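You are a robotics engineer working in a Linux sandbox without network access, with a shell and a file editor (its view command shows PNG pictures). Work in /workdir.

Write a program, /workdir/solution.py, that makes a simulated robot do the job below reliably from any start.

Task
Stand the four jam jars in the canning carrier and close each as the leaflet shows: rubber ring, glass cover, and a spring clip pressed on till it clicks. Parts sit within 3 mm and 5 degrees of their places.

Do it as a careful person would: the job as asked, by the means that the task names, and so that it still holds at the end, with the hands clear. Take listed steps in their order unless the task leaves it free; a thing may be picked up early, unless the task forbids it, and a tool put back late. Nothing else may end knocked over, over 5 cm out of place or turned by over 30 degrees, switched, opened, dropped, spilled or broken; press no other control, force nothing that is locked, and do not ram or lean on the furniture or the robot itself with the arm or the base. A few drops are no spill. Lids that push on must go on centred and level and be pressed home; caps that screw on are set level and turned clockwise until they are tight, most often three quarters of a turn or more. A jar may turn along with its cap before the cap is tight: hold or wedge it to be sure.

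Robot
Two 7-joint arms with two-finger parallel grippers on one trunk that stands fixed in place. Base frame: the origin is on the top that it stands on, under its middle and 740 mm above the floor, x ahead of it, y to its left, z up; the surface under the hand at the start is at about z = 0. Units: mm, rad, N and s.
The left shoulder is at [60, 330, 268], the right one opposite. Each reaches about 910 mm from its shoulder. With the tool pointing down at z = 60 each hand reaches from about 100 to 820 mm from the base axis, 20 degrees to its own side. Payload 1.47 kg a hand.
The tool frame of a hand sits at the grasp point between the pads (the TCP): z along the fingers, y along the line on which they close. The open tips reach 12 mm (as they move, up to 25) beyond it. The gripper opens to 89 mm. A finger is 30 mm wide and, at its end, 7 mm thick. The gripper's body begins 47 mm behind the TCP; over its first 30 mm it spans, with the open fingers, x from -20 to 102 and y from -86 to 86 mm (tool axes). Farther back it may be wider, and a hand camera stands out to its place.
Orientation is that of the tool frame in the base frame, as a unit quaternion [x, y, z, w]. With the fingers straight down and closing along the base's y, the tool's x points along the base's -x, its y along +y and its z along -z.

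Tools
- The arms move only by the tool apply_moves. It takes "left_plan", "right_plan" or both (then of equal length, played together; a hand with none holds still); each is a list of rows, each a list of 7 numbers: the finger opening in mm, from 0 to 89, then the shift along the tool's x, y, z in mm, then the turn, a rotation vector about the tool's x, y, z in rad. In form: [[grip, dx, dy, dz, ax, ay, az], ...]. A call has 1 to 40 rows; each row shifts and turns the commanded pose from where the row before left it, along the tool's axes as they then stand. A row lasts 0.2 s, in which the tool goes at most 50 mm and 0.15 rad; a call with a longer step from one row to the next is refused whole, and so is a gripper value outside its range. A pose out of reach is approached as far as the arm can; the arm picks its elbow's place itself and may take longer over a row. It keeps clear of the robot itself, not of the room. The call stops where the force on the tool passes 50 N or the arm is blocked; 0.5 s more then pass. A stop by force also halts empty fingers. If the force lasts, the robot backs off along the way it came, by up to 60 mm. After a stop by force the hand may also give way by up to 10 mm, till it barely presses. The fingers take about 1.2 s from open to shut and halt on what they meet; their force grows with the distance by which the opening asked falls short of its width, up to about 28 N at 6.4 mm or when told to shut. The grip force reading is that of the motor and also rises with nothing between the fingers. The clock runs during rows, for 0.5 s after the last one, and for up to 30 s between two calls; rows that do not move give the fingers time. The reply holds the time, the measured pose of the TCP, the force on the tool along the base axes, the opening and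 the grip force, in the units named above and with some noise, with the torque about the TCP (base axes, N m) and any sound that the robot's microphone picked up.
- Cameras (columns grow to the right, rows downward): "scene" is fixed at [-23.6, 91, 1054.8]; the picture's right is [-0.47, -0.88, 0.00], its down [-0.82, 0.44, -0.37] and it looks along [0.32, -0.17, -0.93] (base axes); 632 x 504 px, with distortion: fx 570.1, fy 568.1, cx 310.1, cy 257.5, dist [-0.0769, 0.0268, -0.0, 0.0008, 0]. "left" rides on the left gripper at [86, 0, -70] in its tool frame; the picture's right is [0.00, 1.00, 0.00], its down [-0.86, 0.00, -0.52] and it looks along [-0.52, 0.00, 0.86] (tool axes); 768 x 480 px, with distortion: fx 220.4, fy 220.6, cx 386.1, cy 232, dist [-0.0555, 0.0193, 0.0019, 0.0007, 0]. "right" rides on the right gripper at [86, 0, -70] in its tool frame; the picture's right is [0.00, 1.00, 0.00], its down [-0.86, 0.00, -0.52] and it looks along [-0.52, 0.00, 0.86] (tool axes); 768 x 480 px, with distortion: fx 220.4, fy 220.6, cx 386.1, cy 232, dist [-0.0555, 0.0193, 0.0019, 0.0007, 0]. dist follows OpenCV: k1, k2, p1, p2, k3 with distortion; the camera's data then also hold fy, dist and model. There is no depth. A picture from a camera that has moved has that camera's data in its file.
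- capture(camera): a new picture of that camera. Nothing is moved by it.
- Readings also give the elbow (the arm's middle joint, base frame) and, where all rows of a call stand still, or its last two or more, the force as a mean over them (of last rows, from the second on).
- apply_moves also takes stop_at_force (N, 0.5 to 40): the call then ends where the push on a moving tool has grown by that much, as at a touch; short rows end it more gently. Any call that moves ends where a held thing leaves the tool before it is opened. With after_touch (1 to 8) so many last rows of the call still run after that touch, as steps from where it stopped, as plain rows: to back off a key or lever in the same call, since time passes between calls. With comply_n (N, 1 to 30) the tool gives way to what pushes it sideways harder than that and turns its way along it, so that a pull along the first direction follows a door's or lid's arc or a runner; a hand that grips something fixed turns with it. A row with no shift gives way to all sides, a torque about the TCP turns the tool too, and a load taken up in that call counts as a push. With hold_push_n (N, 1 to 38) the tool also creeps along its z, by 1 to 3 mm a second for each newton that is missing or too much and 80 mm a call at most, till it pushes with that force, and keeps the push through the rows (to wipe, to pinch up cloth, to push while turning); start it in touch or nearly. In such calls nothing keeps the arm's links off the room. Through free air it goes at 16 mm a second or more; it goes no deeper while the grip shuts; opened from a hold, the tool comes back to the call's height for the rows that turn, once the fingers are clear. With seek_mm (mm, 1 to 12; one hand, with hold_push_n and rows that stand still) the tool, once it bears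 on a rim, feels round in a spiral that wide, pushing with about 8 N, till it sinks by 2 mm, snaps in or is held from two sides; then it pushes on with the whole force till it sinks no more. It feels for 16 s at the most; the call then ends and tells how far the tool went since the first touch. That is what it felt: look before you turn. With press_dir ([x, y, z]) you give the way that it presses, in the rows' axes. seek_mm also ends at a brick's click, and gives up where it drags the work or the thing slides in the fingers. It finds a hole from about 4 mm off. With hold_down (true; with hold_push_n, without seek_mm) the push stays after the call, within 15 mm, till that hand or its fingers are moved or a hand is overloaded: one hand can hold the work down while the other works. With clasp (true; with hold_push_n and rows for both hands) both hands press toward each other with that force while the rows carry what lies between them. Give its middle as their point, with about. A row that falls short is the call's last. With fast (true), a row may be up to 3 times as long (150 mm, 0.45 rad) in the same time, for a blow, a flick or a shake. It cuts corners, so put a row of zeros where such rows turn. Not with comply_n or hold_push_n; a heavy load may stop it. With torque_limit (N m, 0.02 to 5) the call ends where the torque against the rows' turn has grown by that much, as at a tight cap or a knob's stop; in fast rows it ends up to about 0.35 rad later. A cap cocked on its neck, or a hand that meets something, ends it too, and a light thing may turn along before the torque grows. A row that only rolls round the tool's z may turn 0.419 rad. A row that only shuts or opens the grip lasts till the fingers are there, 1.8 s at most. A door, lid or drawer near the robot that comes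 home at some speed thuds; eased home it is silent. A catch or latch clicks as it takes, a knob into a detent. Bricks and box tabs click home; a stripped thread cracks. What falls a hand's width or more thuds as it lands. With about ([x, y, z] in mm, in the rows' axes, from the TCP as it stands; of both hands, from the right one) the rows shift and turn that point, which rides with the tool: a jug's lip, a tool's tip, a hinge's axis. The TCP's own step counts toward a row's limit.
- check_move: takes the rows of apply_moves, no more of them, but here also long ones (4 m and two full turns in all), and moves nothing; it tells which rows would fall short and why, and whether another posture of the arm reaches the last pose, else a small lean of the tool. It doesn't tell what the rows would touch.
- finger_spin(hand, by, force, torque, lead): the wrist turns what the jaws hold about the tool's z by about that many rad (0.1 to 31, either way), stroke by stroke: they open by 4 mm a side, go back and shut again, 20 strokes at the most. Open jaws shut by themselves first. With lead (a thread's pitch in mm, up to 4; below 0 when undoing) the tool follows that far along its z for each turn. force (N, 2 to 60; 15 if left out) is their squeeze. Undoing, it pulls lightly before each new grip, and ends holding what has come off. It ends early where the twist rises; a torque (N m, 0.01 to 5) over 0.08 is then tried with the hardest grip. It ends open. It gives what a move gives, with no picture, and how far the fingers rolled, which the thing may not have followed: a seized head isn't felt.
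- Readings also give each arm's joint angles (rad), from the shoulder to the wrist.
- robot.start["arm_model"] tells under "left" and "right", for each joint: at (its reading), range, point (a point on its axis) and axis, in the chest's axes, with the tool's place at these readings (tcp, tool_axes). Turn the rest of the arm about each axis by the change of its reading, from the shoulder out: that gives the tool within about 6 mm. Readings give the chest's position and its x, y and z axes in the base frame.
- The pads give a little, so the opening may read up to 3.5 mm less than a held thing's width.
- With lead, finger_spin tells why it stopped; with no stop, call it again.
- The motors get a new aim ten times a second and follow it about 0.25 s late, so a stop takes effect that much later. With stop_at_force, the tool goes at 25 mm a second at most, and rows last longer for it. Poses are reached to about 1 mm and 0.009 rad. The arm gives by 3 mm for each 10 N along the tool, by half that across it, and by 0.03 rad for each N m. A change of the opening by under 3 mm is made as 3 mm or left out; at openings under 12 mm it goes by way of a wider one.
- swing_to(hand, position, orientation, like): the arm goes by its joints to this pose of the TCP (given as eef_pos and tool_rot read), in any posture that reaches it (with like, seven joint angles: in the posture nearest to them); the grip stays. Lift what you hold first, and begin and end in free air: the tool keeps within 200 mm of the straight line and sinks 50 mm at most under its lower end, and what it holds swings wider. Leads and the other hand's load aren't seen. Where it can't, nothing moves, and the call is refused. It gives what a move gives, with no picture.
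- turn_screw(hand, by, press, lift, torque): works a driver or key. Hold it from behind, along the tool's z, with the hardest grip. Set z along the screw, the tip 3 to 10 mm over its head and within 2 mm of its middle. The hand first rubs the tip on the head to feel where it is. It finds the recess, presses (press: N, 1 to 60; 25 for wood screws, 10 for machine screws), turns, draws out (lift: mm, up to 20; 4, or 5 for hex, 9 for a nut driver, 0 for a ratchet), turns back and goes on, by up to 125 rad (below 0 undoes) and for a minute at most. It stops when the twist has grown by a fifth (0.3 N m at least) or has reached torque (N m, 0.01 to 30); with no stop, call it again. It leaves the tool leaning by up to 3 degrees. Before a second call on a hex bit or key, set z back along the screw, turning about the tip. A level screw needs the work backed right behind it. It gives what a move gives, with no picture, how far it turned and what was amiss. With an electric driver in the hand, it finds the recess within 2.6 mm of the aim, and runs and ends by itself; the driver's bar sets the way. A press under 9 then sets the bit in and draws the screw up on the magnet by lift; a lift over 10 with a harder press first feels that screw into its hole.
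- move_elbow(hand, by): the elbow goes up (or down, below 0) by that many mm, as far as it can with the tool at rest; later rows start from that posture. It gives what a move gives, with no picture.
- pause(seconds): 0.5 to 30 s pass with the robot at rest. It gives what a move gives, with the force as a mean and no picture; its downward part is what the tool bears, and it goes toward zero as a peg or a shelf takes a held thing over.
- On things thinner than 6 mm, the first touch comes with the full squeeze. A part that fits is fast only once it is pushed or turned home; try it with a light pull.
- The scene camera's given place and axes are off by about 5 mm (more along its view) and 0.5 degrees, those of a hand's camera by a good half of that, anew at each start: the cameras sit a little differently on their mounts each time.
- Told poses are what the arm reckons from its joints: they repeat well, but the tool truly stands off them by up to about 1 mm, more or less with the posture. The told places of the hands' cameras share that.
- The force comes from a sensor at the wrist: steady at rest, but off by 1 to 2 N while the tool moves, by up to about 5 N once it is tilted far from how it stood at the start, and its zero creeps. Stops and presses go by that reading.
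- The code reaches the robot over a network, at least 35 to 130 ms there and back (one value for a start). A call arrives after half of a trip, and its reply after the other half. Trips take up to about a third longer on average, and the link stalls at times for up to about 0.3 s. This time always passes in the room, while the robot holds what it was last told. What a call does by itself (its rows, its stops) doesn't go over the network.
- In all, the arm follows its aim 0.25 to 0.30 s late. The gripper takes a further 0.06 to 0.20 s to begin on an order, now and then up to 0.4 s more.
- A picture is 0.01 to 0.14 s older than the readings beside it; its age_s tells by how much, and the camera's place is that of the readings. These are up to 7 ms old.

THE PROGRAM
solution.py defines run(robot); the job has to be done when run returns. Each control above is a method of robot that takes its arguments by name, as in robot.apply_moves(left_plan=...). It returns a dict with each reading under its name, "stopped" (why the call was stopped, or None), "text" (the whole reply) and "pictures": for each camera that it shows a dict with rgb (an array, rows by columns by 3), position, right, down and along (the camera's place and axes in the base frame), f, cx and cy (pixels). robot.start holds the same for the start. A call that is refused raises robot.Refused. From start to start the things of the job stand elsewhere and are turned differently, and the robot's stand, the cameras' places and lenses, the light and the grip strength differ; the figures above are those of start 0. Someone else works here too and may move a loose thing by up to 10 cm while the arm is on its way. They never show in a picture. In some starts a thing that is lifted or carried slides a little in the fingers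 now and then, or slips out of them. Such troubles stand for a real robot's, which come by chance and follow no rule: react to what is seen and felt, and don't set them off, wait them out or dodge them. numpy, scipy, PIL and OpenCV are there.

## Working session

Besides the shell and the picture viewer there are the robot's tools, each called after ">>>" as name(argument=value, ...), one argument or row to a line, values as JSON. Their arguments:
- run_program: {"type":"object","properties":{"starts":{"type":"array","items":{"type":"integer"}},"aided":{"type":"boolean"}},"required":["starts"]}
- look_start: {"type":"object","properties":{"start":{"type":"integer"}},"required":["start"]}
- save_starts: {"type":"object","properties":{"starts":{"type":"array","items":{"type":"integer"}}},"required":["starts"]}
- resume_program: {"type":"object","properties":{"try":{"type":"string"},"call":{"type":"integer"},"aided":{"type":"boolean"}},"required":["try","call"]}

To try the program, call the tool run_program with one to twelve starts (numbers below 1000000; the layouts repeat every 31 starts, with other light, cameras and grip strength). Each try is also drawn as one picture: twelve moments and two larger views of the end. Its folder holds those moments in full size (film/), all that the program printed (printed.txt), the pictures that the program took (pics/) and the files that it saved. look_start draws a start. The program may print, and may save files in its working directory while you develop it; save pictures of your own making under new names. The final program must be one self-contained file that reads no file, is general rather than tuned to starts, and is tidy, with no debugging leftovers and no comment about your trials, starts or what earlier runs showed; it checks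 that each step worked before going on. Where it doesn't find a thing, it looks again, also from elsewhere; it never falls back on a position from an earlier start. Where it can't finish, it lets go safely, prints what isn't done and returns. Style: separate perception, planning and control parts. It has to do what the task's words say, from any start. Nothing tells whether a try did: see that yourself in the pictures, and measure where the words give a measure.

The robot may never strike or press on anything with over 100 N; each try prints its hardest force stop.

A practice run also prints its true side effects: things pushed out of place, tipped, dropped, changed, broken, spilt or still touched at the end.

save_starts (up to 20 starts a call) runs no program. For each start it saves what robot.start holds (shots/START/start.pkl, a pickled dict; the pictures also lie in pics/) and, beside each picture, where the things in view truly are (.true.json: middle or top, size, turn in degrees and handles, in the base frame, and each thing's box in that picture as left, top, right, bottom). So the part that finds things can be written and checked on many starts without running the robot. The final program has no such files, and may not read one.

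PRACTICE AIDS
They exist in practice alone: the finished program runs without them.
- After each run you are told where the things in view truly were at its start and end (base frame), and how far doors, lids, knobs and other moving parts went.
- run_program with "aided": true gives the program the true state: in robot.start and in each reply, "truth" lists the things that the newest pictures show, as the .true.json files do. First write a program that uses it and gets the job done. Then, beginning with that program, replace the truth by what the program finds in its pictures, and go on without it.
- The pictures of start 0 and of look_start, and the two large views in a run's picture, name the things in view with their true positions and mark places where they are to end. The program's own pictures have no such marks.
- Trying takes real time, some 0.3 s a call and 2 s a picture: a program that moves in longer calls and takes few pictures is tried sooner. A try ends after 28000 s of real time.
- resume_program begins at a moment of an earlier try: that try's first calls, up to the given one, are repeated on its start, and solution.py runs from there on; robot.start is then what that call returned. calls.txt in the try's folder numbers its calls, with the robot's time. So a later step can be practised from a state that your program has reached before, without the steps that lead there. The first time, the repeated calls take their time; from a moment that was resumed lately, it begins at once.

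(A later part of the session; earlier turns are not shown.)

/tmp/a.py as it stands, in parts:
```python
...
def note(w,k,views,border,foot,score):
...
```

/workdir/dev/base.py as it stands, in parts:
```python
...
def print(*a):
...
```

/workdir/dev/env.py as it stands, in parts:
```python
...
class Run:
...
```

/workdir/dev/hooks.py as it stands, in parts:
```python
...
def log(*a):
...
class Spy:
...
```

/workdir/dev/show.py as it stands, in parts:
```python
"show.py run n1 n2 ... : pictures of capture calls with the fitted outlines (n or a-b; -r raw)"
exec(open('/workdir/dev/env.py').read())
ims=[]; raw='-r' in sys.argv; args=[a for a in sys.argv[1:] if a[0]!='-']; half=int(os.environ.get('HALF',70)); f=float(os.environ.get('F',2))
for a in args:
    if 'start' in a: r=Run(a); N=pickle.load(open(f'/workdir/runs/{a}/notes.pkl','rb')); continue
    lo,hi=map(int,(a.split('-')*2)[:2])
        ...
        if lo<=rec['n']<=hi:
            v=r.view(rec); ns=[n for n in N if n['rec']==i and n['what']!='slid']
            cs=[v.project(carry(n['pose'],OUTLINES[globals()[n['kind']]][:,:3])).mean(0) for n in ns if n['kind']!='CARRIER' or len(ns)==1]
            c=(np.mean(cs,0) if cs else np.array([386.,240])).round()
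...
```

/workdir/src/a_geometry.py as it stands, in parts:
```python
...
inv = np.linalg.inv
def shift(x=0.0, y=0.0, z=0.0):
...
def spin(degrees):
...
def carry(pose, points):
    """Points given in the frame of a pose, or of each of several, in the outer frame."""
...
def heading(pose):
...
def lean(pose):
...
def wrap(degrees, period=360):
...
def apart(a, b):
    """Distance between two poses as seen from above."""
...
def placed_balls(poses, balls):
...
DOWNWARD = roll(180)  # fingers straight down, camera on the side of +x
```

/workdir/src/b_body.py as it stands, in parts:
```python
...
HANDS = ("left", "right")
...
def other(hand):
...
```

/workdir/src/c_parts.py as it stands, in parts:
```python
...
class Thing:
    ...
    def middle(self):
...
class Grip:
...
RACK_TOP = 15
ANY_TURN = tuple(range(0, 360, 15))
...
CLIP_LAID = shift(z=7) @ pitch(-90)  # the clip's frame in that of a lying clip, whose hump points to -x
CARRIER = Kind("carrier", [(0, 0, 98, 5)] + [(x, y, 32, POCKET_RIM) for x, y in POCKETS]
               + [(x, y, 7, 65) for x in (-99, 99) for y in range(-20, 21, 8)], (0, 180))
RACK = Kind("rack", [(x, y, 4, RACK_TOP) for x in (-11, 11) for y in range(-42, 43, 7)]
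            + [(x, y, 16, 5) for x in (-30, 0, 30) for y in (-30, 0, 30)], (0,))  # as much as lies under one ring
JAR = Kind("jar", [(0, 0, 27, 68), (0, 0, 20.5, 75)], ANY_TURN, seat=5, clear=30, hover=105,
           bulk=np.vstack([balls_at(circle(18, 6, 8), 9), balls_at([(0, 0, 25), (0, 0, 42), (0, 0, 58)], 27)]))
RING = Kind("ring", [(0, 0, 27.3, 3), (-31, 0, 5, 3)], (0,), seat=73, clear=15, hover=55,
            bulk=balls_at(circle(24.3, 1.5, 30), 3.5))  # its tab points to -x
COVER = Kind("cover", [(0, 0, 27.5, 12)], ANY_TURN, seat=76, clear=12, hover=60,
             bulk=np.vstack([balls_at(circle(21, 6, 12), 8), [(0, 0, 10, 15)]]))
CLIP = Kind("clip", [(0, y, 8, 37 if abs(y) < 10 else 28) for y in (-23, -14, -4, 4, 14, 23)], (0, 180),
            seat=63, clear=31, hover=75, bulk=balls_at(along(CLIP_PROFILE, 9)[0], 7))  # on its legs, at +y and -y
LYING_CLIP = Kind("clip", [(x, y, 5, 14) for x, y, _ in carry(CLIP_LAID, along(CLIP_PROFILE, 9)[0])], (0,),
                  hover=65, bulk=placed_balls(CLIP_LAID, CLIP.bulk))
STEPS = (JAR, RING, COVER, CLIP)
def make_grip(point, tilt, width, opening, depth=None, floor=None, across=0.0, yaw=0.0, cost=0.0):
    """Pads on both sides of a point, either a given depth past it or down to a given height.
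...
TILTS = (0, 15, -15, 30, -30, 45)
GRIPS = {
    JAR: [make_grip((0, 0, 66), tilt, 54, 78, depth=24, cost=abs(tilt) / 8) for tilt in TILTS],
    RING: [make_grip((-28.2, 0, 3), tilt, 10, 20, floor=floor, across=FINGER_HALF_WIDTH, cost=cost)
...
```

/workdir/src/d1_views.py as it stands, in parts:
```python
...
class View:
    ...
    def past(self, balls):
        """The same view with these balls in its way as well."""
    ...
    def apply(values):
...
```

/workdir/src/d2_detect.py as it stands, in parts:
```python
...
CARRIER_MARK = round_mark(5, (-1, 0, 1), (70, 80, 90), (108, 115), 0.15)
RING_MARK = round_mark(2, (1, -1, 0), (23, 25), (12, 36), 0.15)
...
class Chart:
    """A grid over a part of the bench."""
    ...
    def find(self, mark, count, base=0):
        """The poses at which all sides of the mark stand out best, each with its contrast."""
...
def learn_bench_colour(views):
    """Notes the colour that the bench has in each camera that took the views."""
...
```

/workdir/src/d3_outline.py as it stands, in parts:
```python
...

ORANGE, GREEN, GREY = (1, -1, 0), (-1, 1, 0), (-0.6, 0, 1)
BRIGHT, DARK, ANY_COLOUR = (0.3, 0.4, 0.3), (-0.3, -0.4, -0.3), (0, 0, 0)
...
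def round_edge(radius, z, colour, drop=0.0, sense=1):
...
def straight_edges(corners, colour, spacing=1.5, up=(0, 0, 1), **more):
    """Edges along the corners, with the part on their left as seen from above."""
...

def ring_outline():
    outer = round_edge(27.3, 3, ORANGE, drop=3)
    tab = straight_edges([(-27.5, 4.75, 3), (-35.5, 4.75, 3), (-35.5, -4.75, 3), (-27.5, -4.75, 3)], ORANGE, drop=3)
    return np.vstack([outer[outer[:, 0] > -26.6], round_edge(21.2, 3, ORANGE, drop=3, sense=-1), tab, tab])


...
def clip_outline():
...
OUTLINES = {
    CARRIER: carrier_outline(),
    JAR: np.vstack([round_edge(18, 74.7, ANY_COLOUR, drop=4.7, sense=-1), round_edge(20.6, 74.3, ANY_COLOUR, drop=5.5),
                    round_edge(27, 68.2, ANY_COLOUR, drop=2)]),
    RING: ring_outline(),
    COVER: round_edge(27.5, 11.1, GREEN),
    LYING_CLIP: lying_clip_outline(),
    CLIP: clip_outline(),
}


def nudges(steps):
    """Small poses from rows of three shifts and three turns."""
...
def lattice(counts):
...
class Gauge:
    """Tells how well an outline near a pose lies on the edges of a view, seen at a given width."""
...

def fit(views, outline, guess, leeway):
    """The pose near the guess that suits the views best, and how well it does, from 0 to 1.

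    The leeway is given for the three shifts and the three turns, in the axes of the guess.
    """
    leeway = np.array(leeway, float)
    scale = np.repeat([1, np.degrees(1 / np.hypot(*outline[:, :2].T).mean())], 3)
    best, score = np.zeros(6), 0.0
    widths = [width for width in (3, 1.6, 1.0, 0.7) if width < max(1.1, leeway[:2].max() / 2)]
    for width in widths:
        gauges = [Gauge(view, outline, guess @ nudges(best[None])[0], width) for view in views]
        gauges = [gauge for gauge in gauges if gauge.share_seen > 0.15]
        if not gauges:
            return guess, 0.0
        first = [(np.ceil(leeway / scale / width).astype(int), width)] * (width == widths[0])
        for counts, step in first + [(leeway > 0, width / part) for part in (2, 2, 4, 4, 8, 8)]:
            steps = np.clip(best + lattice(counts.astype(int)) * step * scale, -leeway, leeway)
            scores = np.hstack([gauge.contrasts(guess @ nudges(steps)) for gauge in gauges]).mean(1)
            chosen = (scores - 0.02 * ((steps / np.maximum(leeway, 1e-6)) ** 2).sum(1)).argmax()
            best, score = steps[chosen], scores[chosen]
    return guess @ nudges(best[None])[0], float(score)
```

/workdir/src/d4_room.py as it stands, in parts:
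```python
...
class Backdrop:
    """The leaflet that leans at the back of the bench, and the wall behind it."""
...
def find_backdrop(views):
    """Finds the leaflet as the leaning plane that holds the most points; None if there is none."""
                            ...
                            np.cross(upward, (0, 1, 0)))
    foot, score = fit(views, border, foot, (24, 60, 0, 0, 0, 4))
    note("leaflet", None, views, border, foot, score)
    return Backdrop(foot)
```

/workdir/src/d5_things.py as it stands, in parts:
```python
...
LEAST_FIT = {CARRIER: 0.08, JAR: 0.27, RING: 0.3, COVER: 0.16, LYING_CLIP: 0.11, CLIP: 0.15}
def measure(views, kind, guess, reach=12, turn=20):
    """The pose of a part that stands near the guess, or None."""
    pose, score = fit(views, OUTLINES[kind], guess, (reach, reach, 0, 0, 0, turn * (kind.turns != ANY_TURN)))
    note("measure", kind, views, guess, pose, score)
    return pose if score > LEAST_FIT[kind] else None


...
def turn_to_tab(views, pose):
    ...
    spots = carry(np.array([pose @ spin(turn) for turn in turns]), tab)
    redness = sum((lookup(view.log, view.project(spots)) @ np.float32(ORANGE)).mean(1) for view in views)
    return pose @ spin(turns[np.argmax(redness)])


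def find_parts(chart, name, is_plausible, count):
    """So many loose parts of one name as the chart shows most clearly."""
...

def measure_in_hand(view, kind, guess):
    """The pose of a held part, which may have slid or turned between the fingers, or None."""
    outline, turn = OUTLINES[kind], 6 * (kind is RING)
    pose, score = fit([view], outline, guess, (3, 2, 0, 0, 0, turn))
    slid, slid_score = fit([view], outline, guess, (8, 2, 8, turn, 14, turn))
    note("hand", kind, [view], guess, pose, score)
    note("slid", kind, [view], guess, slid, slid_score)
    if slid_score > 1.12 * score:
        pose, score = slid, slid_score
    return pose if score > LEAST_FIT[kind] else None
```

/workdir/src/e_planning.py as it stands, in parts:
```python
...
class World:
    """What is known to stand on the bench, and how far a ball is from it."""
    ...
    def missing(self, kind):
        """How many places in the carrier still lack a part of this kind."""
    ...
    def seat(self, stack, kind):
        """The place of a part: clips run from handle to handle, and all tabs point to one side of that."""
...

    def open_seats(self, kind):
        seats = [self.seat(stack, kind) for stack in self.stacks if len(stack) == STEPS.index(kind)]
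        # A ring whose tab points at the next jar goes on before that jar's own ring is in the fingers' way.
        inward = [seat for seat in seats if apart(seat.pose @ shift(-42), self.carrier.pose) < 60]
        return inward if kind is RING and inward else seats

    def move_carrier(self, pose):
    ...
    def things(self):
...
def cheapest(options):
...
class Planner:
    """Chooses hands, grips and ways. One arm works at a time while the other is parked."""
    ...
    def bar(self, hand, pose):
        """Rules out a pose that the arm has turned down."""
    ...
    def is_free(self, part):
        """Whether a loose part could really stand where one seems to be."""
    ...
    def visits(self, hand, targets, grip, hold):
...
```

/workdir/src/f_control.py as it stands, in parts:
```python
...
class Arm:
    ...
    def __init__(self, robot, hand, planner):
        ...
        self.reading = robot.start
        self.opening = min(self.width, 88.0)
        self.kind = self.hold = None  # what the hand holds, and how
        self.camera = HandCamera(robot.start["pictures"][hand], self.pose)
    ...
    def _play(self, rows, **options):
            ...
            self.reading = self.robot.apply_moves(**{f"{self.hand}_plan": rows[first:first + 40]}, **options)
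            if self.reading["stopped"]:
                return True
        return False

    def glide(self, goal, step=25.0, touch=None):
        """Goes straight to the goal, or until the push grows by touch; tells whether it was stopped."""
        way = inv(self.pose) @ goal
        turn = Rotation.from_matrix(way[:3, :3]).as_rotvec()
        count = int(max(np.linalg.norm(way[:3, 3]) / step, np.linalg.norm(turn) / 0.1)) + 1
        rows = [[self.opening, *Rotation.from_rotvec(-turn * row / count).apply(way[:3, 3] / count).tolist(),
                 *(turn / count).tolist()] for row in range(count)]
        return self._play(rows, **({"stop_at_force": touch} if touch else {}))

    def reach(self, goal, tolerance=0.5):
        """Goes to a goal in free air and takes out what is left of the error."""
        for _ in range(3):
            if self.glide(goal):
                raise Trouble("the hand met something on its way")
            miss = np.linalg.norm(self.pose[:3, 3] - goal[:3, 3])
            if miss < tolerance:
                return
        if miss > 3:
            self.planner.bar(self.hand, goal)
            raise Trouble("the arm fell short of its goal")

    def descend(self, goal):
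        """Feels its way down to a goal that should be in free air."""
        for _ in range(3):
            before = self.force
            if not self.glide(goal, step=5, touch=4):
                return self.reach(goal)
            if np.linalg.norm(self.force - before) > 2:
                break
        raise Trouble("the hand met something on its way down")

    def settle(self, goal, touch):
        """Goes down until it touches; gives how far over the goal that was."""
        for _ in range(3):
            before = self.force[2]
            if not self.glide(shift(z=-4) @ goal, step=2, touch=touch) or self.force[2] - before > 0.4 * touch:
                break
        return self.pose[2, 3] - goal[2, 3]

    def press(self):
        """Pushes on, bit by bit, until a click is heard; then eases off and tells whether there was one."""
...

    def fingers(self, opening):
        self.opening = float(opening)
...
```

View /workdir/view/a.png

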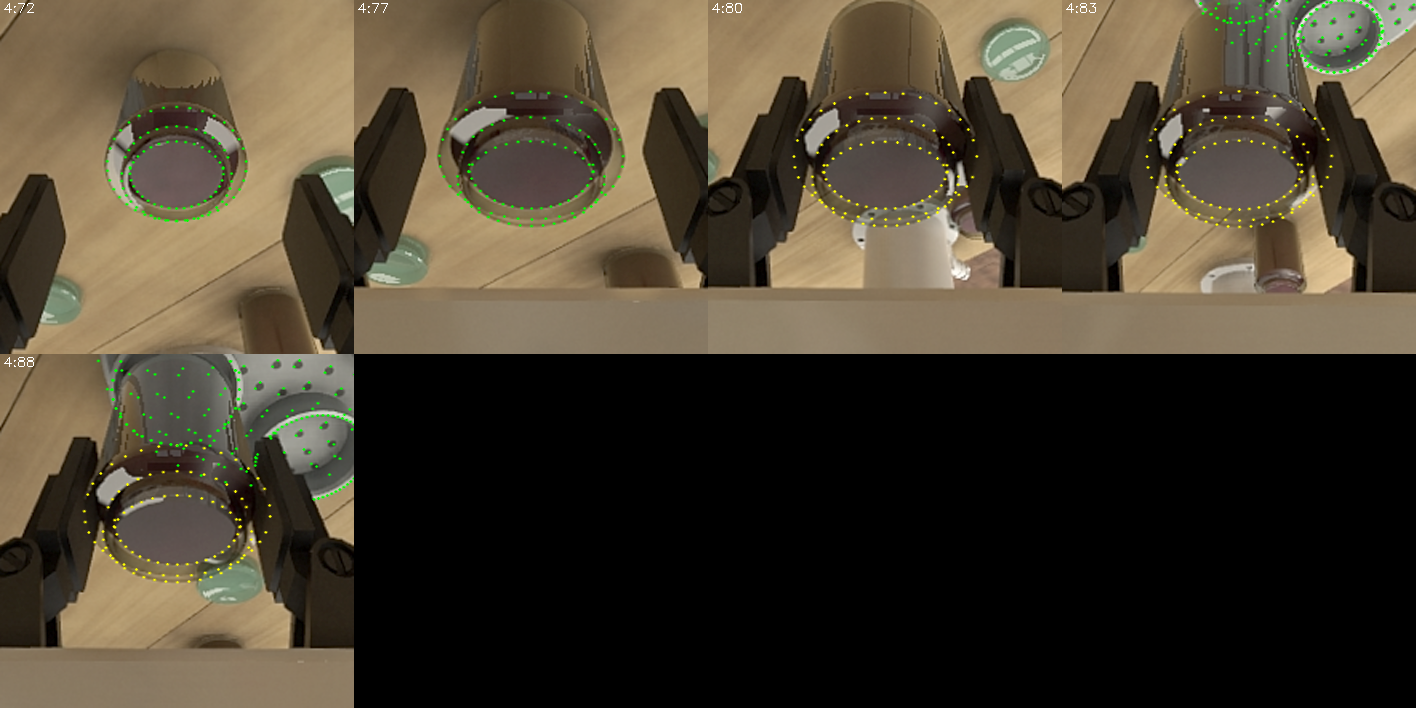

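```bash
cd /workdir && python3 - <<'E'
import re
def sub(path, old, new, count=1):
    s=open(path).read(); assert old in s, (path, old); open(path,'w').write(s.replace(old,new,count))

# ---- outline
p='src/d3_outline.py'
sub(p,'ORANGE, GREEN, GREY = (1, -1, 0), (-1, 1, 0), (-0.6, 0, 1)','ORANGE, GREEN, GREY = (1.3, -0.9, 0), (-1, 1, 0), (-0.6, 0, 1)')
sub(p,'''def ring_outline():
    outer = round_edge(27.3, 3, ORANGE, drop=3)
    tab = straight_edges([(-27.5, 4.75, 3), (-35.5, 4.75, 3), (-35.5, -4.75, 3), (-27.5, -4.75, 3)], ORANGE, drop=3)
    return np.vstack([outer[outer[:, 0] > -26.6], round_edge(21.2, 3, ORANGE, drop=3, sense=-1), tab, tab])
''','''def ring_outline(inner_drop):
    outer = round_edge(27.3, 3, ORANGE, drop=3)
    tab = straight_edges([(-27.5, 4.75, 3), (-35.5, 4.75, 3), (-35.5, -4.75, 3), (-27.5, -4.75, 3)], ORANGE, drop=3)
    return np.vstack([outer[outer[:, 0] > -26.6], round_edge(21.2, 3, ORANGE, inner_drop, sense=-1), tab, tab])
''')
sub(p,'''    RING: ring_outline(),
''','''    RING: ring_outline(3),
''')
sub(p,'''    CLIP: clip_outline(),
}
''','''    CLIP: clip_outline(),
}
SEATED_OUTLINES = {**OUTLINES, RING: ring_outline(-2.5)}  # the jar's neck hides the ring's inner wall
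''')
s=open(p).read()
s=s[:s.index('def fit(views')]+'''def fit(views, outline, guess, leeway):
    """The pose near the guess that suits the views best, and how well it does, from 0 to 1.

    The leeway is given for the three shifts and the three turns, in the axes of the guess.
    """
    leeway = np.array(leeway, float)
    scale = np.repeat([1, np.degrees(1 / np.hypot(*outline[:, :2].T).mean())], 3)

    def judge_near(step, width):
        gauges = [Gauge(view, outline, guess @ nudges(step[None])[0], width) for view in views]
        gauges = [gauge for gauge in gauges if gauge.share_seen > 0.15]

        def judge(steps):
            contrasts = [gauge.contrasts(guess @ nudges(steps)) for gauge in gauges] or [np.zeros((len(steps), 1))]
            return np.hstack(contrasts).mean(1) - 0.02 * ((steps / np.maximum(leeway, 1e-6)) ** 2).sum(1)
        return judge

    def climb(step):
        for width, strides in ((1.6, [0.8]), (1.0, [0.5]), (0.7, [0.3, 0.1])):
            judge = judge_near(step, width)
            for stride in strides:
                for _ in range(8):
                    steps = np.clip(step + lattice((leeway > 0).astype(int)) * stride * scale, -leeway, leeway)
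                    scores = judge(steps)
                    if scores.max() <= scores[len(steps) // 2]:
                        break
                    step = steps[scores.argmax()]
        return scores.max(), step

    starts = [np.zeros(6)]
    if leeway[:3].max() > 3:
        steps = np.clip(lattice(np.ceil(leeway / scale / 2.5).astype(int)) * 2.5 * scale, -leeway, leeway)
        scores = judge_near(starts[0], 2.5)(steps)
        for _ in range(2):
            starts.append(steps[scores.argmax()])
            scores[np.abs((steps - starts[-1]) / scale).max(1) < 3] = -1
    score, step = max(map(climb, starts), key=lambda summit: summit[0])
    return guess @ nudges(step[None])[0], float(score)

'''
open(p,'w').write(s)
sub('src/d4_room.py','''    foot, score = fit(views, border, foot, (24, 60, 0, 0, 0, 4))
    note("leaflet", None, views, border, foot, score)
    return Backdrop(foot)''','''    return Backdrop(fit(views, border, foot, (24, 60, 0, 0, 0, 4))[0])''')

p='src/d5_things.py'
sub(p,'''    pose, score = fit(views, OUTLINES[kind], guess, (reach, reach, 0, 0, 0, turn * (kind.turns != ANY_TURN)))
    note("measure", kind, views, guess, pose, score)
''','''    outline = (SEATED_OUTLINES if guess[2, 3] > 50 else OUTLINES)[kind]
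    pose, score = fit(views, outline, guess, (reach, reach, 0, 0, 0, turn * (kind.turns != ANY_TURN)))
''')
sub(p,"@ np.float32(ORANGE)).mean(1)","@ np.float32(RING_MARK.colour)).mean(1)")
s=open(p).read()
s=s[:s.index('def measure_in_hand')]+'''def measure_in_hand(view, kind, guess):
    """The pose of a held part, or None. Most likely it has only slid down; it may also have tipped."""
    pose, score = fit([view], OUTLINES[kind], guess, (0, 2, 10, 0, 0, 0))
    tipped, tipped_score = fit([view], OUTLINES[kind], guess, (7, 2, 7, 0, 15, 0))
    if tipped_score > 1.15 * score:
        pose, score = tipped, tipped_score
    return pose if score > LEAST_FIT[kind] else None

'''
open(p,'w').write(s)

p='src/c_parts.py'
sub(p,'''    JAR: [make_grip((0, 0, 66), tilt, 54, 78, depth=24, cost=abs(tilt) / 8) for tilt in TILTS],''',
'''    JAR: [make_grip((0, 0, 66), tilt, 54, 78, depth=24, cost=abs(tilt) / 8 + 3 * (tilt < 0))
          for tilt in (0, 15, 30, -15, 45)],''')

# ---- control
p='src/f_control.py'
s=open(p).read()
a=s.index('    def glide('); b=s.index('    def fingers(')
s=s[:a]+'''    def glide(self, goal, step=25.0, touch=None):
        """Goes straight to the goal, or until the push grows by touch; tells whether it was stopped."""
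        way = inv(self.aim) @ goal
        turn = Rotation.from_matrix(way[:3, :3]).as_rotvec()
        count = int(max(np.linalg.norm(way[:3, 3]) / step, np.linalg.norm(turn) / 0.1)) + 1
        rows = [[self.opening, *Rotation.from_rotvec(-turn * row / count).apply(way[:3, 3] / count).tolist(),
                 *(turn / count).tolist()] for row in range(count)]
        stopped = self._play(rows, **({"stop_at_force": touch} if touch else {}))
        self.aim = self.pose if stopped else goal
        return stopped

    def feel_down(self, goal, step, expected=-np.inf):
        """Goes down to the goal; tells whether it met something, at the expected height or twice at the same."""
        last = np.inf
        while self.glide(goal, step, touch=4):
            height = self.pose[2, 3]
            if abs(height - expected) < 1.2 or height > last - 1:
                return True
            last = height
        return False

    def descend(self, goal):
        """Goes down to a goal that should be in free air."""
        if self.feel_down(goal, 5) and self.pose[2, 3] > goal[2, 3] + 2.5:
            raise Trouble("the hand met something on its way down")
        if np.linalg.norm(self.pose[:3, 3] - goal[:3, 3]) > 3.5:
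            self.aim = self.pose
            raise Trouble("the arm fell short of its goal")

    def set_down(self, goal, beyond):
        """Lowers a part until it stands, or a little beyond the goal; gives how far over the goal that is."""
        self.feel_down(shift(z=-beyond) @ goal, 2, goal[2, 3])
        return self.pose[2, 3] - goal[2, 3]

    def press(self):
        """Pushes down, bit by bit, until a click is heard; then eases off and tells whether there was one."""
        start, rest, clicked = self.aim, self.force[2], False
        while not clicked and start[2, 3] - self.aim[2, 3] < 36 and self.force[2] - rest < 45:
            stopped = self.glide(shift(z=-2 if self.force[2] - rest < 40 else -1) @ self.aim)
            clicked = any(sound in str(self.reading.get("heard")) for sound in ("snap", "click"))
            if stopped:
                break
        self.glide(shift(z=self.pose[2, 3] - start[2, 3]) @ start, step=3)
        return clicked

    def rise(self, height):
        self.glide(shift(z=height) @ self.aim, step=15)

'''+s[b:]
s=s.replace('''        self.opening = min(self.width, 88.0)
''','''        self.aim, self.opening = self.pose, min(self.width, 88.0)  # what arm and fingers were last told
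''')
s=s.replace('''            if self.reading["stopped"]:
                self.planner.bar(self.hand, pose)
''','''            self.aim = self.pose if self.reading["stopped"] else tool
            if self.reading["stopped"]:
                self.planner.bar(self.hand, pose)
''')
open(p,'w').write(s)
E
cat > src/g_job.py <<'E'

# ======================================================================================
# The job
# ======================================================================================

# Where the left hand goes to look over the bench (x, y, z, turn); the right hand mirrors it.
OVERVIEW = [(380, 90, 330, 175), (380, 290, 330, -150), (380, 290, 330, -90),
            (340, 300, 330, -35), (410, 190, 330, 15), (360, 60, 330, 30)]
CLOSER_LOOKS = [(220, 120, 220, -20), (330, 30, 220, -60), (520, 60, 220, 140), (600, 200, 220, -170),
                (520, 330, 220, -120), (430, 560, 220, -100), (260, 620, 220, -50), (260, 620, 220, 20)]
BENCH = (-110, -920), (920, 920)
PATIENCE = 20
GOOD_FIT, FAIR_FIT = (2.2, 3.5), (3.0, 5.0)  # how far a part may sit from its place, in mm and degrees


class Moved(Trouble):
    """A thing was found a little way from where it was thought to be."""


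class NoWay(Trouble):
    """None of the parts that are known can be brought to a place."""


class Job:
    def __init__(self, robot):
        self.world = World()
        self.planner = Planner(robot.start, self.world)
        self.arms = {hand: Arm(robot, hand, self.planner) for hand in HANDS}
        self.misses = []  # spots at which a part was looked for in vain
        self.corrections = 0

    def arm(self, hand):
        """Gets the other arm out of the way, so that this one can work."""
        if self.planner.working != hand:
            self.park(other(hand))
            self.planner.working = hand
        return self.arms[hand]

    def park(self, hand):
        self.arms[hand].travel(*self.planner.parking[hand])
        self.planner.rest(hand, self.arms[hand].posture)

    # ---- getting to know the bench

    def survey(self, stations):
        views = []
        for hand in sorted(HANDS, key=lambda hand: hand != self.planner.working):
            arm, side = self.arm(hand), 1 if hand == "left" else -1
            arm.fingers(88)
            for x, y, z, turn in stations:
                poses = [shift(x + more, side * y, z) @ spin(side * turn) @ DOWNWARD for more in (0, 50, -50)]
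                views.append(arm.look_from(np.array(poses)))
        return [view.past(self.world.load()) for view in views if view]

    def find_carrier(self, views):
        found = Chart(views, *BENCH).find(CARRIER_MARK, 1)
        return found[0][0] if found else None

    def calibrate(self, hand):
        arm, views = self.arm(hand), []
        for height, turns in ((160, (100, 0, -100)), (130, (-50, 50, 150))):
            spot = self.world.carrier.pose[:2, 3]
            views += filter(None, (arm.look_from(self.planner.vantages(hand, spot, height, turn)) for turn in turns))
            pose = calibrate(views, self.world.carrier.pose) if len(views) > 2 else None
            if pose is not None:
                self.world.carrier.pose = pose
                return
        raise Trouble(f"the {hand} camera could not make out the carrier")

    def get_bearings(self):
        views = self.survey(OVERVIEW)
        learn_bench_colour(views)
        self.world.room = find_backdrop(views) or self.world.room
        pose = self.find_carrier(views)
        if pose is None:
            views += self.survey(CLOSER_LOOKS)
            pose = self.find_carrier(views)
        if pose is None:
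            raise Trouble("the carrier was not found")
        self.world.carrier = Thing(CARRIER, pose)
        for hand in (self.planner.working, other(self.planner.working)):
            self.calibrate(hand)
        self.world.room = find_backdrop(views) or self.world.room
        self.take_stock(views)

    def take_stock(self, views, thorough=False):
        """Finds all loose parts anew, with a closer search if any is missing."""
        if thorough or not self.find_loose_parts(views):
            self.find_loose_parts(views + self.survey(CLOSER_LOOKS))

    def find_loose_parts(self, views):
        """Tells whether all parts are accounted for."""
        world, chart = self.world, Chart(views, *BENCH)
        world.loose = [part for part in world.loose if part.stack is not None]

        def is_plausible(part):
            misses = sum(np.linalg.norm(part.middle - spot) < 15 for spot in self.misses)
            return misses < 2 and self.planner.is_free(part)

        for kind in STEPS:
            wanted = world.missing(kind) - sum(part.kind.name == kind.name for part in world.loose)
            world.loose += find_parts(chart, kind.name, is_plausible, wanted)
            if kind is RING and not world.rack:
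                world.rack = [Thing(RACK, ring.pose @ shift(z=-RACK_TOP)) for ring in world.loose if ring.pose[2, 3] > 0]
        world.on_bench += [thing.middle for thing in world.things()]
        return len(world.loose) == sum(map(world.missing, STEPS))

    # ---- taking a part

    def sight(self, arm, part, expected):
        """Measures a part that the hand is going for."""
        pose = measure([arm.look()], part.kind, expected)
        if pose is None:
            self.misses.append(part.middle)
            raise Trouble(f"a {part.kind.name} is not where it was seen")
        part.pose = pose
        if apart(pose, expected) > 5:
            raise Moved()
        return pose

    def pick(self, arm, visit, grip):
        part, pose = visit.target, visit.pose
        arm.fingers(grip.opening)
        arm.travel(visit.hover, visit.posture)
        for height in (part.kind.top - grip.floor + 6, 0):
            pose = self.sight(arm, part, pose)
            arm.descend(shift(z=height) @ pose @ grip.hold)
        closer = measure([arm.look()], part.kind, pose, reach=2, turn=3)
        arm.fingers(max(0, grip.width - 12))
        self.world.loose.remove(part)
        if abs(arm.width - grip.width) > 3.5:
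            arm.fingers(grip.opening)
            raise Trouble(f"the fingers missed a {part.kind.name}")
        # The pads centre the part and square it up between them; along them it stays where it was.
        x, _, z, _ = (inv(arm.pose) @ (pose if closer is None else closer) @ grip.hold)[:, 3]
        arm.kind, arm.hold = part.kind, grip.hold @ shift(-x, 0, -z)
        arm.rise(part.kind.hover)
        self.check_hold(arm, grip)

    def check_hold(self, arm, grip):
        """Makes sure that the part is still held, and notes how; gives the view past it."""
        if arm.width < grip.width - 5:
            name, arm.kind, arm.hold = arm.kind.name, None, None
            raise Trouble(f"a {name} slipped out of the fingers")
        view = arm.look()
        pose = measure_in_hand(view, arm.kind, arm.pose @ inv(arm.hold))
        if pose is not None:
            arm.hold = inv(pose) @ arm.pose
        return view.past(placed_balls(arm.pose @ inv(arm.hold), arm.kind.bulk))

    # ---- putting it down

    def sight_seat(self, view, place):
        """Measures what the part is to go on, and gives the part's place as seen from here."""
        support = place.stack[-1] if place.stack else self.world.carrier
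        pose = measure([view if place.stack else view.past(self.world.load())], support.kind, support.pose, 5, 3)
        if pose is None:
            raise Trouble(f"the {support.kind.name} is not where it was seen")
        support.pose = pose
        return self.world.seat(place.stack, place.kind).pose

    def lower(self, arm, grip, place, turn):
        """Brings the held part down on its place and tells whether it went home there."""
        kind, in_carrier, pose = place.kind, place.stack is not None, place.pose
        raised = np.eye(4) if arm.kind is kind else inv(CLIP_LAID)
        for height in (kind.clear + 5, kind.clear) if in_carrier else (8,):
            view = self.check_hold(arm, grip)
            pose = self.sight_seat(view, place) if in_carrier else pose
            arm.descend(shift(z=height) @ pose @ turn @ raised @ arm.hold)
        high = arm.set_down(pose @ turn @ raised @ arm.hold, beyond=0.5 if kind is RING else 4)
        if in_carrier and kind is CLIP:
            return high < 8 and arm.press()
        return high < 2.5

    def put(self, arm, visit, grip):
        place, kind = visit.target, visit.target.kind
        turn = inv(place.pose) @ visit.pose
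        arm.travel(visit.hover, visit.posture)
        for _ in range(3):
            if self.lower(arm, grip, place, turn):
                break
            arm.rise(visit.hover[2, 3] - arm.aim[2, 3])
        else:
            raise Trouble(f"a {kind.name} did not go home in its place")
        arm.fingers(grip.opening)
        arm.kind = arm.hold = None
        arm.rise(kind.hover)
        if place.stack is None:
            self.world.loose.append(Thing(kind, visit.pose))
        elif not self.inspect([arm.look()], place, clicked=True):
            raise Trouble(f"a {kind.name} is not in its place")

    def inspect(self, views, place, clicked=False):
        """Tells whether there is a part at the place; one that sits badly is noted as still loose."""
        kind, wanted = place.kind, self.world.seat(place.stack, place.kind).pose
        pose = measure(views, kind, wanted, reach=8, turn=15)
        if kind is CLIP and clicked:
            place.stack.append(Thing(kind, wanted if pose is None else pose))
            return True
        if pose is None:
            return False
        errors = apart(pose, wanted), abs(wrap(heading(pose) - heading(wanted)))
        if kind is not CLIP and np.less(errors, GOOD_FIT if self.corrections < 4 else FAIR_FIT).all():
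            place.stack.append(Thing(kind, pose))
        else:
            self.corrections += 1
            self.world.loose.append(Thing(kind, pose, stack=place.stack))
        return True

    # ---- the steps

    def free_hand(self):
        """Gets the working hand clear and empty."""
        arm = self.arms[self.planner.working]
        arm.rise(np.clip(190 - arm.aim[2, 3], 0, 60))
        if arm.kind:
            grip = Grip(arm.hold, arm.width, min(arm.width + 14, 88), 0)
            spots = [Thing(arm.kind, shift(*spot) @ spin(turn))
                     for spot in self.planner.free_spots(6) for turn in range(0, 360, 60)]
            visit = cheapest(self.planner.visits(arm.hand, spots, grip, arm.hold))
            if visit is None:
                raise Trouble(f"there is no room to put a {arm.kind.name} down")
            self.put(arm, visit, grip)

    def recover(self, move):
        """Looks at everything anew, first of all at the place where a part was to go."""
        self.free_hand()
        if move and move.place.target.stack is not None:
            arm, place = self.arm(move.hand), move.place.target
            vantages = [self.planner.vantages(arm.hand, place.pose[:2, 3], 190, turn) for turn in (70, -70)]
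            self.world.loose = [part for part in self.world.loose if part.stack is None]
            self.inspect(list(filter(None, map(arm.look_from, vantages))), place)
        self.take_stock(self.survey(OVERVIEW), thorough=move is None)

    def fill(self, kind):
        """Puts a part of this kind in each of the four places."""
        troubles, stuck = 0, False
        while self.world.missing(kind):
            move = self.planner.next_move(*self.world.work_for(kind))
            if move is None and stuck:
                raise Trouble(f"no {kind.name} was found that can be brought to its place")
            stuck = move is None
            try:
                if stuck:
                    raise Trouble()
                arm = self.arm(move.hand)
                self.pick(arm, move.pick, move.grip)
                self.put(arm, move.place, move.grip)
            except Trouble as trouble:
                troubles += 0.25 if isinstance(trouble, Moved) else 1
                if troubles > PATIENCE:
                    raise
                self.free_hand() if isinstance(trouble, Moved) else self.recover(move)

    def run(self):
        self.get_bearings()
        for kind in STEPS:
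            if kind is RING:
                self.planner.choose_tab_turn()
            self.fill(kind)
        self.park(self.planner.working)


def run(robot):
    job = Job(robot)
    try:
        job.run()
    except Trouble as trouble:
        print(f"Not done: {trouble}")
E
python3 - <<'E'
def sub(path, old, new, count=1):
    s=open(path).read(); assert old in s, (path, old); open(path,'w').write(s.replace(old,new,count))
p='/workdir/src/e_planning.py'
sub(p,'''    def open_seats(self, kind):
        seats = [self.seat(stack, kind) for stack in self.stacks if len(stack) == STEPS.index(kind)]
        # A ring whose tab points at the next jar goes on before that jar's own ring is in the fingers' way.
        inward = [seat for seat in seats if apart(seat.pose @ shift(-42), self.carrier.pose) < 60]
        return inward if kind is RING and inward else seats
''','''    def work_for(self, kind):
        """The parts of this kind that are to be moved next, and the places that they may go to."""
        parts = [part for part in self.loose if part.kind.name == kind.name]
        for part in parts:
            if part.stack is not None:
                return [part], [self.seat(part.stack, kind)]
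        seats = [self.seat(stack, kind) for stack in self.stacks if len(stack) == STEPS.index(kind)]
        # A ring whose tab points at the next jar goes on before that jar's own ring is in the fingers' way.
        inward = [seat for seat in seats if apart(seat.pose @ shift(-42), self.carrier.pose) < 60]
        return parts, inward if kind is RING and inward else seats

    def load(self):
        """Balls that wrap what stands in the carrier."""
        return np.vstack([np.zeros((0, 4))] + [placed_balls(part.pose, part.kind.bulk) for part in sum(self.stacks, [])])
''')
sub('/workdir/src/g_job.py','''class NoWay(Trouble):
    """None of the parts that are known can be brought to a place."""


''','')
sub('/workdir/src/g_job.py','PATIENCE = 20','PATIENCE = 5')
E
cat > dev/live.py <<'E'
_run=run; SPY=None; _NOTES=[]; _KN=('JAR','RING','COVER','CLIP','LYING_CLIP','CARRIER'); _QUIET=[0]
def _near(kind,pose):
    T=[t for t in SPY.truth or [] if {'ring':'sealing'}.get(kind.name,kind.name) in t['name']]
    return min(T,key=lambda t:np.linalg.norm(np.array(t['centre'])-_centre(kind,pose)),default=None)
def _centre(kind,pose): return carry(pose,[{JAR:(0,0,37.5),RING:(-4,0,1.5),COVER:(0,0,6),LYING_CLIP:(-18.5,0,7),CLIP:(0,0,18.5),CARRIER:(0,0,32.5)}[kind]])[0]
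_fit=fit
def fit(views,outline,guess,leeway):
    pose,score=_fit(views,outline,guess,leeway)
    ks=[k for k in OUTLINES if OUTLINES[k] is outline or SEATED_OUTLINES[k] is outline]
    if ks and not _QUIET[0] and views:
        kind=ks[0]; what='see ' if not leeway[2] else 'tip ' if leeway[4] else 'hand'; d=inv(guess)@pose; t=_near(kind,pose)
        e='' if t is None else 'err %s'%np.round(_centre(kind,pose)-t['centre'],1).tolist()+(' yaw %.0f'%wrap(heading(pose)-t['yaw'],90) if kind.turns!=ANY_TURN else '')+(' tilt %s'%t['tilt'] if t['tilt'] else '')
        log('   ',what,kind.name,'s',score,'d',d[:3,3].round(1),Rotation.from_matrix(d[:3,:3]).as_rotvec(degrees=True).round(1)[1:],e)
        _NOTES.append(dict(what=what,kind=[k for k in _KN if globals()[k] is kind][0],seated=outline is not OUTLINES[kind],rec=len(_REC)-1,guess=guess,pose=pose,score=score,nv=len(views),leeway=leeway,truth=t)); pickle.dump(_NOTES,open('notes.pkl','wb'))
    return pose,score
def _wrap(cls,name):
    def deco(f):
        old=getattr(cls,name); setattr(cls,name,lambda *a,**k:f(old,*a,**k))
    return deco
@_wrap(Job,'find_loose_parts')
def _(old,job,views):
    _QUIET[0]=1; r=old(job,views); _QUIET[0]=0; w=job.world
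    log('STOCK',r,[(t.kind.name+'S'*(t.kind is CLIP),*t.middle.round().astype(int).tolist(),int(t.pose[2,3]),round(heading(t.pose))) for t in w.loose],'carrier',w.carrier.pose[:2,3],heading(w.carrier.pose),'leaflet',getattr(w.room,'foot',np.eye(4))[:2,3])
    pickle.dump({h:x.camera.correction for h,x in job.arms.items()},open('cal.pkl','wb')); SPY.tag='work'; return r
@_wrap(Planner,'next_move')
def _(old,p,*a):
    t=time.process_time(); m=old(p,*a)
    if m: log('MOVE',m.hand,m.pick.target.kind.name,m.pick.pose[:3,3].round(),'->','seat' if m.place.target.stack is not None else 'spot',m.place.pose[:3,3].round(),'tilt',round(180-lean(m.grip.hold)),'w',m.grip.width,'cost',m.cost,'cpu',time.process_time()-t)
    else: log('NOMOVE',[(t.kind.name,t.middle.round().tolist()) for t in a[0]])
    return m
@_wrap(Trouble,'__init__')
def _(old,e,*a): old(e,*a); log('TROUBLE',type(e).__name__,*a)
@_wrap(Job,'inspect')
def _(old,job,views,place,**k):
    n=len(place.stack); want=job.world.seat(place.stack,place.kind).pose; r=old(job,views,place,**k)
    if len(place.stack)>n: p=place.stack[-1].pose; log('PLACED',place.kind.name,(inv(want)@p)[:2,3],wrap(heading(p)-heading(want)))
    else: log('ASKEW' if r else 'ABSENT',place.kind.name)
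    return r
@_wrap(Arm,'glide')
def _(old,a,goal,*b,**k):
    r=old(a,goal,*b,**k)
    if not r: log('      aim',(a.pose[:3,3]-goal[:3,3]).round(1),np.degrees(np.linalg.norm(Rotation.from_matrix((inv(goal)@a.pose)[:3,:3]).as_rotvec())))
    return r
@_wrap(Arm,'set_down')
def _(old,a,*b,**k):
    r=old(a,*b,**k); log('HIGH',a.kind.name,r); return r
def run(robot):
    global SPY
    SPY=Spy(robot); SPY.tag='survey'; pickle.dump({k:v for k,v in robot.start.items() if k!='pictures'},open('start.pkl','wb'))
    try: _run(SPY)
    except Exception: log(traceback.format_exc()); print(traceback.format_exc()[-600:])
    log('END cpu',time.process_time())
E
sed -i "s/n\['what'\]!='slid'/n['what']!='tip '/; s/OUTLINES\[globals()\[n\['kind'\]\]\]/(SEATED_OUTLINES if n.get('seated') else OUTLINES)[globals()[n['kind']]]/g" dev/show.py
cat > dev/refit.py <<'E'
"refit.py run... : repeats the logged fits with the present code"
exec(open('/workdir/dev/env.py').read())
def _centre(kind,pose): return carry(pose,[{JAR:(0,0,37.5),RING:(-4,0,1.5),COVER:(0,0,6),LYING_CLIP:(-18.5,0,7),CLIP:(0,0,18.5),CARRIER:(0,0,32.5)}[kind]])[0]
for a in sys.argv[1:]:
    r=Run(a); N=pickle.load(open(f'/workdir/runs/{a}/notes.pkl','rb'))
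    for n in N[:int(os.environ.get('N',999))]:
        kind=globals()[n['kind']]; rec=r.R[n['rec']]
        if n['what'] in('slid','tip ') or kind is CARRIER or n['kind'] not in os.environ.get('K',n['kind']): continue
        v=r.view(rec); t=time.time()
        if n['what']=='hand': res=[fit([v],OUTLINES[kind],n['guess'],l) for l in ((0,2,10,0,0,0),(7,2,7,0,15,0))]
        else: res=[fit([v],(SEATED_OUTLINES if n['guess'][2,3]>50 else OUTLINES)[kind],n['guess'],(12,12,0,0,0,20*(kind is not JAR and kind is not COVER)))]
        out=''
        for p,s in res:
            c=_centre(kind,p); T=min((np.array(t['centre']) for t in rec['truth'] if kind.name in t['name'].replace('spring','')),key=lambda x:np.linalg.norm(x-c),default=c*np.nan); d=inv(n['guess'])@p
            out+=' | s %.2f d %s %s err %s'%(s,d[:3,3].round(1),Rotation.from_matrix(d[:3,:3]).as_rotvec(degrees=True).round(1)[1:],(c-T).round(1))
        print(rec['n'],n['what'][:4],kind.name,'old %.2f'%n['score'],out,'%.2fs'%(time.time()-t))
E
K=RING python3 dev/refit.py 013_start0 | sed -E 's/ +/ /g'; N=40 python3 dev/refit.py 013_start4 | sed -E 's/ +/ /g'
```

```text
221 meas ring old 0.46 | s 0.53 d [-0.8 -0.3 0. ] [0. 0.2] err [-0.2 0. -0.5] 0.09s
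226 meas ring old 0.51 | s 0.55 d [-0.2 0.2 0. ] [0. 0.4] err [-0.2 0.2 -0.5] 0.07s
231 meas ring old 0.52 | s 0.57 d [ 0.1 -0.3 0. ] [ 0. -0.] err [-0.2 -0. -0.5] 0.09s
234 hand ring old 0.53 | s 0.39 d [ 0. -0.4 -0.9] [0. 0.] err [-1.1 -0.6 -1.2] | s 0.41 d [ 1.1 -0.3 0.6] [-1.3 0. ] err [ 0. -0.5 0.2] 0.16s
237 hand ring old 0.52 | s 0.59 d [0. 0.4 0.2] [0. 0.] err [-0.3 0.5 -0. ] | s 0.59 d [0.5 0.4 0.9] [-0.7 0. ] err [-0.5 0.9 0.6] 0.17s
240 hand ring old 0.49 | s 0.61 d [0. 0.1 1. ] [-0. 0.] err [-1. 0.3 0.5] | s 0.61 d [0.3 0.2 1.5] [-0.7 0. ] err [-1.2 0.5 1. ] 0.16s
250 meas ring old 0.30 | s 0.51 d [ 0.3 -0.2 0. ] [0. 1.1] err [ 0.2 -0. -0.5] 0.09s
348 meas ring old 0.47 | s 0.56 d [-0.9 -0.6 0. ] [ 0. -0.4] err [-0.2 -0.2 -0.5] 0.08s
353 meas ring old 0.54 | s 0.54 d [0.4 0.2 0. ] [ 0. -0.] err [-0. -0. -0.5] 0.09s
358 meas ring old 0.53 | s 0.54 d [-0.1 -0.5 0. ] [ 0. -0.4] err [-0.1 -0.5 -0.5] 0.08s
361 hand ring old 0.55 | s 0.38 d [ 0. -0.9 -1. ] [-0. -0.] err [-0.9 -0.7 -0.7] | s 0.41 d [ 0.3 -0.8 -0.5] [ 1.6 -0. ] err [-0.6 -0.6 -0.1] 0.17s
365 hand ring old 0.52 | s 0.48 d [0. 1.1 0.8] [0. 0.] err [-0.5 0.5 0.8] | s 0.49 d [0.7 1.1 1.3] [-1.8 0. ] err [-0.7 1.1 1.2] 0.17s
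368 hand ring old 0.42 | s 0.48 d [ 0. -0.1 0.3] [-0. -0.] err [-0.4 0.2 -0.2] | s 0.50 d [ 0.9 -0.1 1.1] [-1.3 0. ] err [-0.7 1. 0.5] 0.17s
377 meas ring old 0.37 | s 0.47 d [-1.2 0.2 0. ] [0. 0.4] err [-0.2 -1.4 -0.5] 0.09s
382 meas ring old 0.47 | s 0.56 d [-0.6 -0.6 0. ] [ 0. -0.7] err [-0.1 -0.3 -0.5] 0.09s
387 meas ring old 0.53 | s 0.54 d [ 0.2 -0.1 0. ] [0. 0.2] err [-0.1 -0.4 -0.5] 0.10s
392 meas ring old 0.52 | s 0.54 d [-0.1 0. 0. ] [ 0. -0.7] err [-0.2 -0.2 -0.5] 0.09s
395 hand ring old 0.55 | s 0.39 d [ 0. 0.1 -0.6] [-0. 0.] err [-0.7 -0.4 -0.4] | s 0.42 d [0.9 0.2 0.2] [0.4 0. ] err [ 0.3 -0.3 0.4] 0.18s
399 hand ring old 0.55 | s 0.52 d [ 0. 0.6 -0.6] [-0. -0.] err [-0.2 -0.2 -1. ] | s 0.54 d [1.5 0.6 0.8] [-1.1 -0. ] err [-0.7 1.2 0.4] 0.21s
402 hand ring old 0.52 | s 0.58 d [-0. 0.4 0.6] [-0. 0.] err [-1.2 0. 0.4] | s 0.59 d [0.6 0.3 1.2] [-1.1 0. ] err [-1.3 0.6 0.9] 0.19s
412 meas ring old 0.40 | s 0.53 d [ 0. -0.7 0. ] [ 0. -1.3] err [ 0.1 0.3 -0.5] 0.09s
416 meas ring old 0.43 | s 0.53 d [-0.7 -0.5 0. ] [ 0. -1.3] err [-0.1 -0.4 -0.5] 0.08s
421 meas ring old 0.50 | s 0.56 d [0.3 0.3 0. ] [0. 0.9] err [ 0.1 -0.3 -0.5] 0.10s
426 meas ring old 0.52 | s 0.58 d [ 0.2 -0.2 0. ] [ 0. -0.2] err [ 0. -0.5 -0.5] 0.09s
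429 hand ring old 0.54 | s 0.41 d [ 0. -0.6 -0.8] [0. 0.] err [-0.5 -1. -1.4] | s 0.43 d [ 0.8 -0.5 0.7] [-1.8 0. ] err [ 0.2 -0.9 -0. ] 0.19s
432 hand ring old 0.53 | s 0.53 d [ 0. 1. -0.4] [0. 0.] err [-0.3 -0.6 -0.3] | s 0.55 d [1.1 0.9 1. ] [-1.1 0. ] err [-0.6 0.4 1. ] 0.17s
437 hand ring old 0.50 | s 0.55 d [0. 0.5 0.3] [-0. -0.] err [-0.7 -0. 0.5] | s 0.55 d [0.3 0.4 0.6] [-0.9 -0. ] err [-0.7 0.3 0.8] 0.17s
447 meas ring old 0.31 | s 0.48 d [-0.3 -0.1 0. ] [ 0. -1.1] err [-0.7 -0.9 -0.5] 0.09s
67 meas jar old 0.54 | s 0.54 d [-0.1 -0.4 0. ] [0. 0.] err [ 1.1 0.5 -0.5] 0.05s
72 meas jar old 0.52 | s 0.51 d [-0.1 -0.6 0. ] [0. 0.] err [ 0.6 0.2 -0.5] 0.04s
77 meas jar old 0.50 | s 0.50 d [ 0.3 -0.1 0. ] [0. 0.] err [ 0.7 -0.2 -0.5] 0.04s
80 hand jar old 0.49 | s 0.49 d [-0. -0.2 0.1] [0. 0.] err [ 0.3 -0.4 0. ] | s 0.51 d [ 0.6 -0.1 0.7] [ 0.5 -0. ] err [ 1.1 -1. 0.6] 0.19s
83 hand jar old 0.46 | s 0.48 d [-0. 0.8 -1.3] [-0. 0.] err [1.1 0.4 0. ] | s 0.50 d [-5.5 0.7 -1.4] [ 5.8 -0. ] err [ 0. 1.7 -0.3] 0.19s
88 hand jar old 0.51 | s 0.51 d [ 0. -0.1 -0.6] [-0. -0.] err [ 1.7 -1.7 0.6] | s 0.52 d [-1.8 0. -1.2] [1. 0.] err [ 1.1 -0.8 -0. ] 0.22s
96 meas jar old 0.54 | s 0.54 d [-2.5 1.1 0. ] [0. 0.] err [ 1.4 0.1 -0.5] 0.04s
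100 meas jar old 0.52 | s 0.52 d [1.4 0.3 0. ] [0. 0.] err [ 0.8 0. -0.5] 0.04s
105 meas jar old 0.51 | s 0.51 d [ 0.5 -0.1 0. ] [0. 0.] err [ 1.3 -0.1 -0.5] 0.03s
110 meas jar old 0.46 | s 0.46 d [-0.3 0. 0. ] [0. 0.] err [ 1.4 -0.5 -0.5] 0.05s
113 hand jar old 0.48 | s 0.50 d [ 0. -0.5 0.9] [0. 0.] err [ 0.9 -0.1 -0.1] | s 0.50 d [-0.1 -0.5 0.8] [0. 0.] err [ 0.8 -0.1 -0.2] 0.18s
116 hand jar old 0.52 | s 0.51 d [ 0. 0.3 -0.4] [ 0. -0.] err [-0. -0.5 -0.3] | s 0.53 d [-0.6 0.4 -0.2] [ 1.3 -0. ] err [ 0.2 -0.7 -0.1] 0.18s
119 hand jar old 0.54 | s 0.53 d [ 0. 0.2 -0.4] [-0. -0.] err [ 0.3 -0.3 0.2] | s 0.55 d [-1.5 0.2 -0.5] [ 1.3 -0. ] err [0. 0.3 0.1] 0.18s
129 meas jar old 0.48 | s 0.47 d [ 0.1 -0.4 0. ] [ 0. -0.] err [ 0.4 -1. -0.5] 0.03s
133 meas jar old 0.56 | s 0.56 d [0.8 0.8 0. ] [0. 0.] err [ 0.2 0.3 -0.5] 0.03s
136 meas jar old 0.51 | s 0.51 d [ 0. -0.6 0. ] [0. 0.] err [-0.1 -0.1 -0.5] 0.03s
141 meas jar old 0.49 | s 0.49 d [0.5 0. 0. ] [0. 0.] err [ 0.4 -0.4 -0.5] 0.04s
144 hand jar old 0.53 | s 0.53 d [ 0. -0.3 -0. ] [-0. 0.] err [ 0.6 -0.3 0.5] | s 0.53 d [-0.4 -0.3 -0.2] [ 0.3 -0. ] err [ 0.4 -0.2 0.3] 0.14s
147 hand jar old 0.47 | s 0.48 d [-0. 0.7 0.3] [-0. 0.] err [-0.3 -1.5 0.1] | s 0.50 d [-1.4 0.6 0.2] [1.3 0. ] err [-0. -1.1 -0. ] 0.16s
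152 hand jar old 0.49 | s 0.50 d [-0. 0.2 0.2] [0. 0.] err [-0.3 -1.4 0.5] | s 0.52 d [-0.5 0.1 0.6] [0.8 0. ] err [-0.4 -1.3 0.9] 0.17s
160 meas jar old 0.43 | s 0.43 d [-0.9 -0.2 0. ] [ 0. -0.] err [ 1. 0.4 -0.5] 0.04s
164 meas jar old 0.42 | s 0.42 d [-1. -2.2 0. ] [0. 0.] err [ 0.6 0.2 -0.5] 0.03s
169 meas jar old 0.45 | s 0.45 d [-0.8 0.3 0. ] [0. 0.] err [ 0.7 1. -0.5] 0.04s
174 meas jar old 0.26 | s 0.30 d [ 3.6 -0.3 0. ] [0. 0.] err [ 1.3 -2.5 -0.5] 0.04s
262 meas jar old 0.42 | s 0.42 d [-1. -2.3 0. ] [0. 0.] err [ 0.6 0.2 -0.5] 0.04s
```

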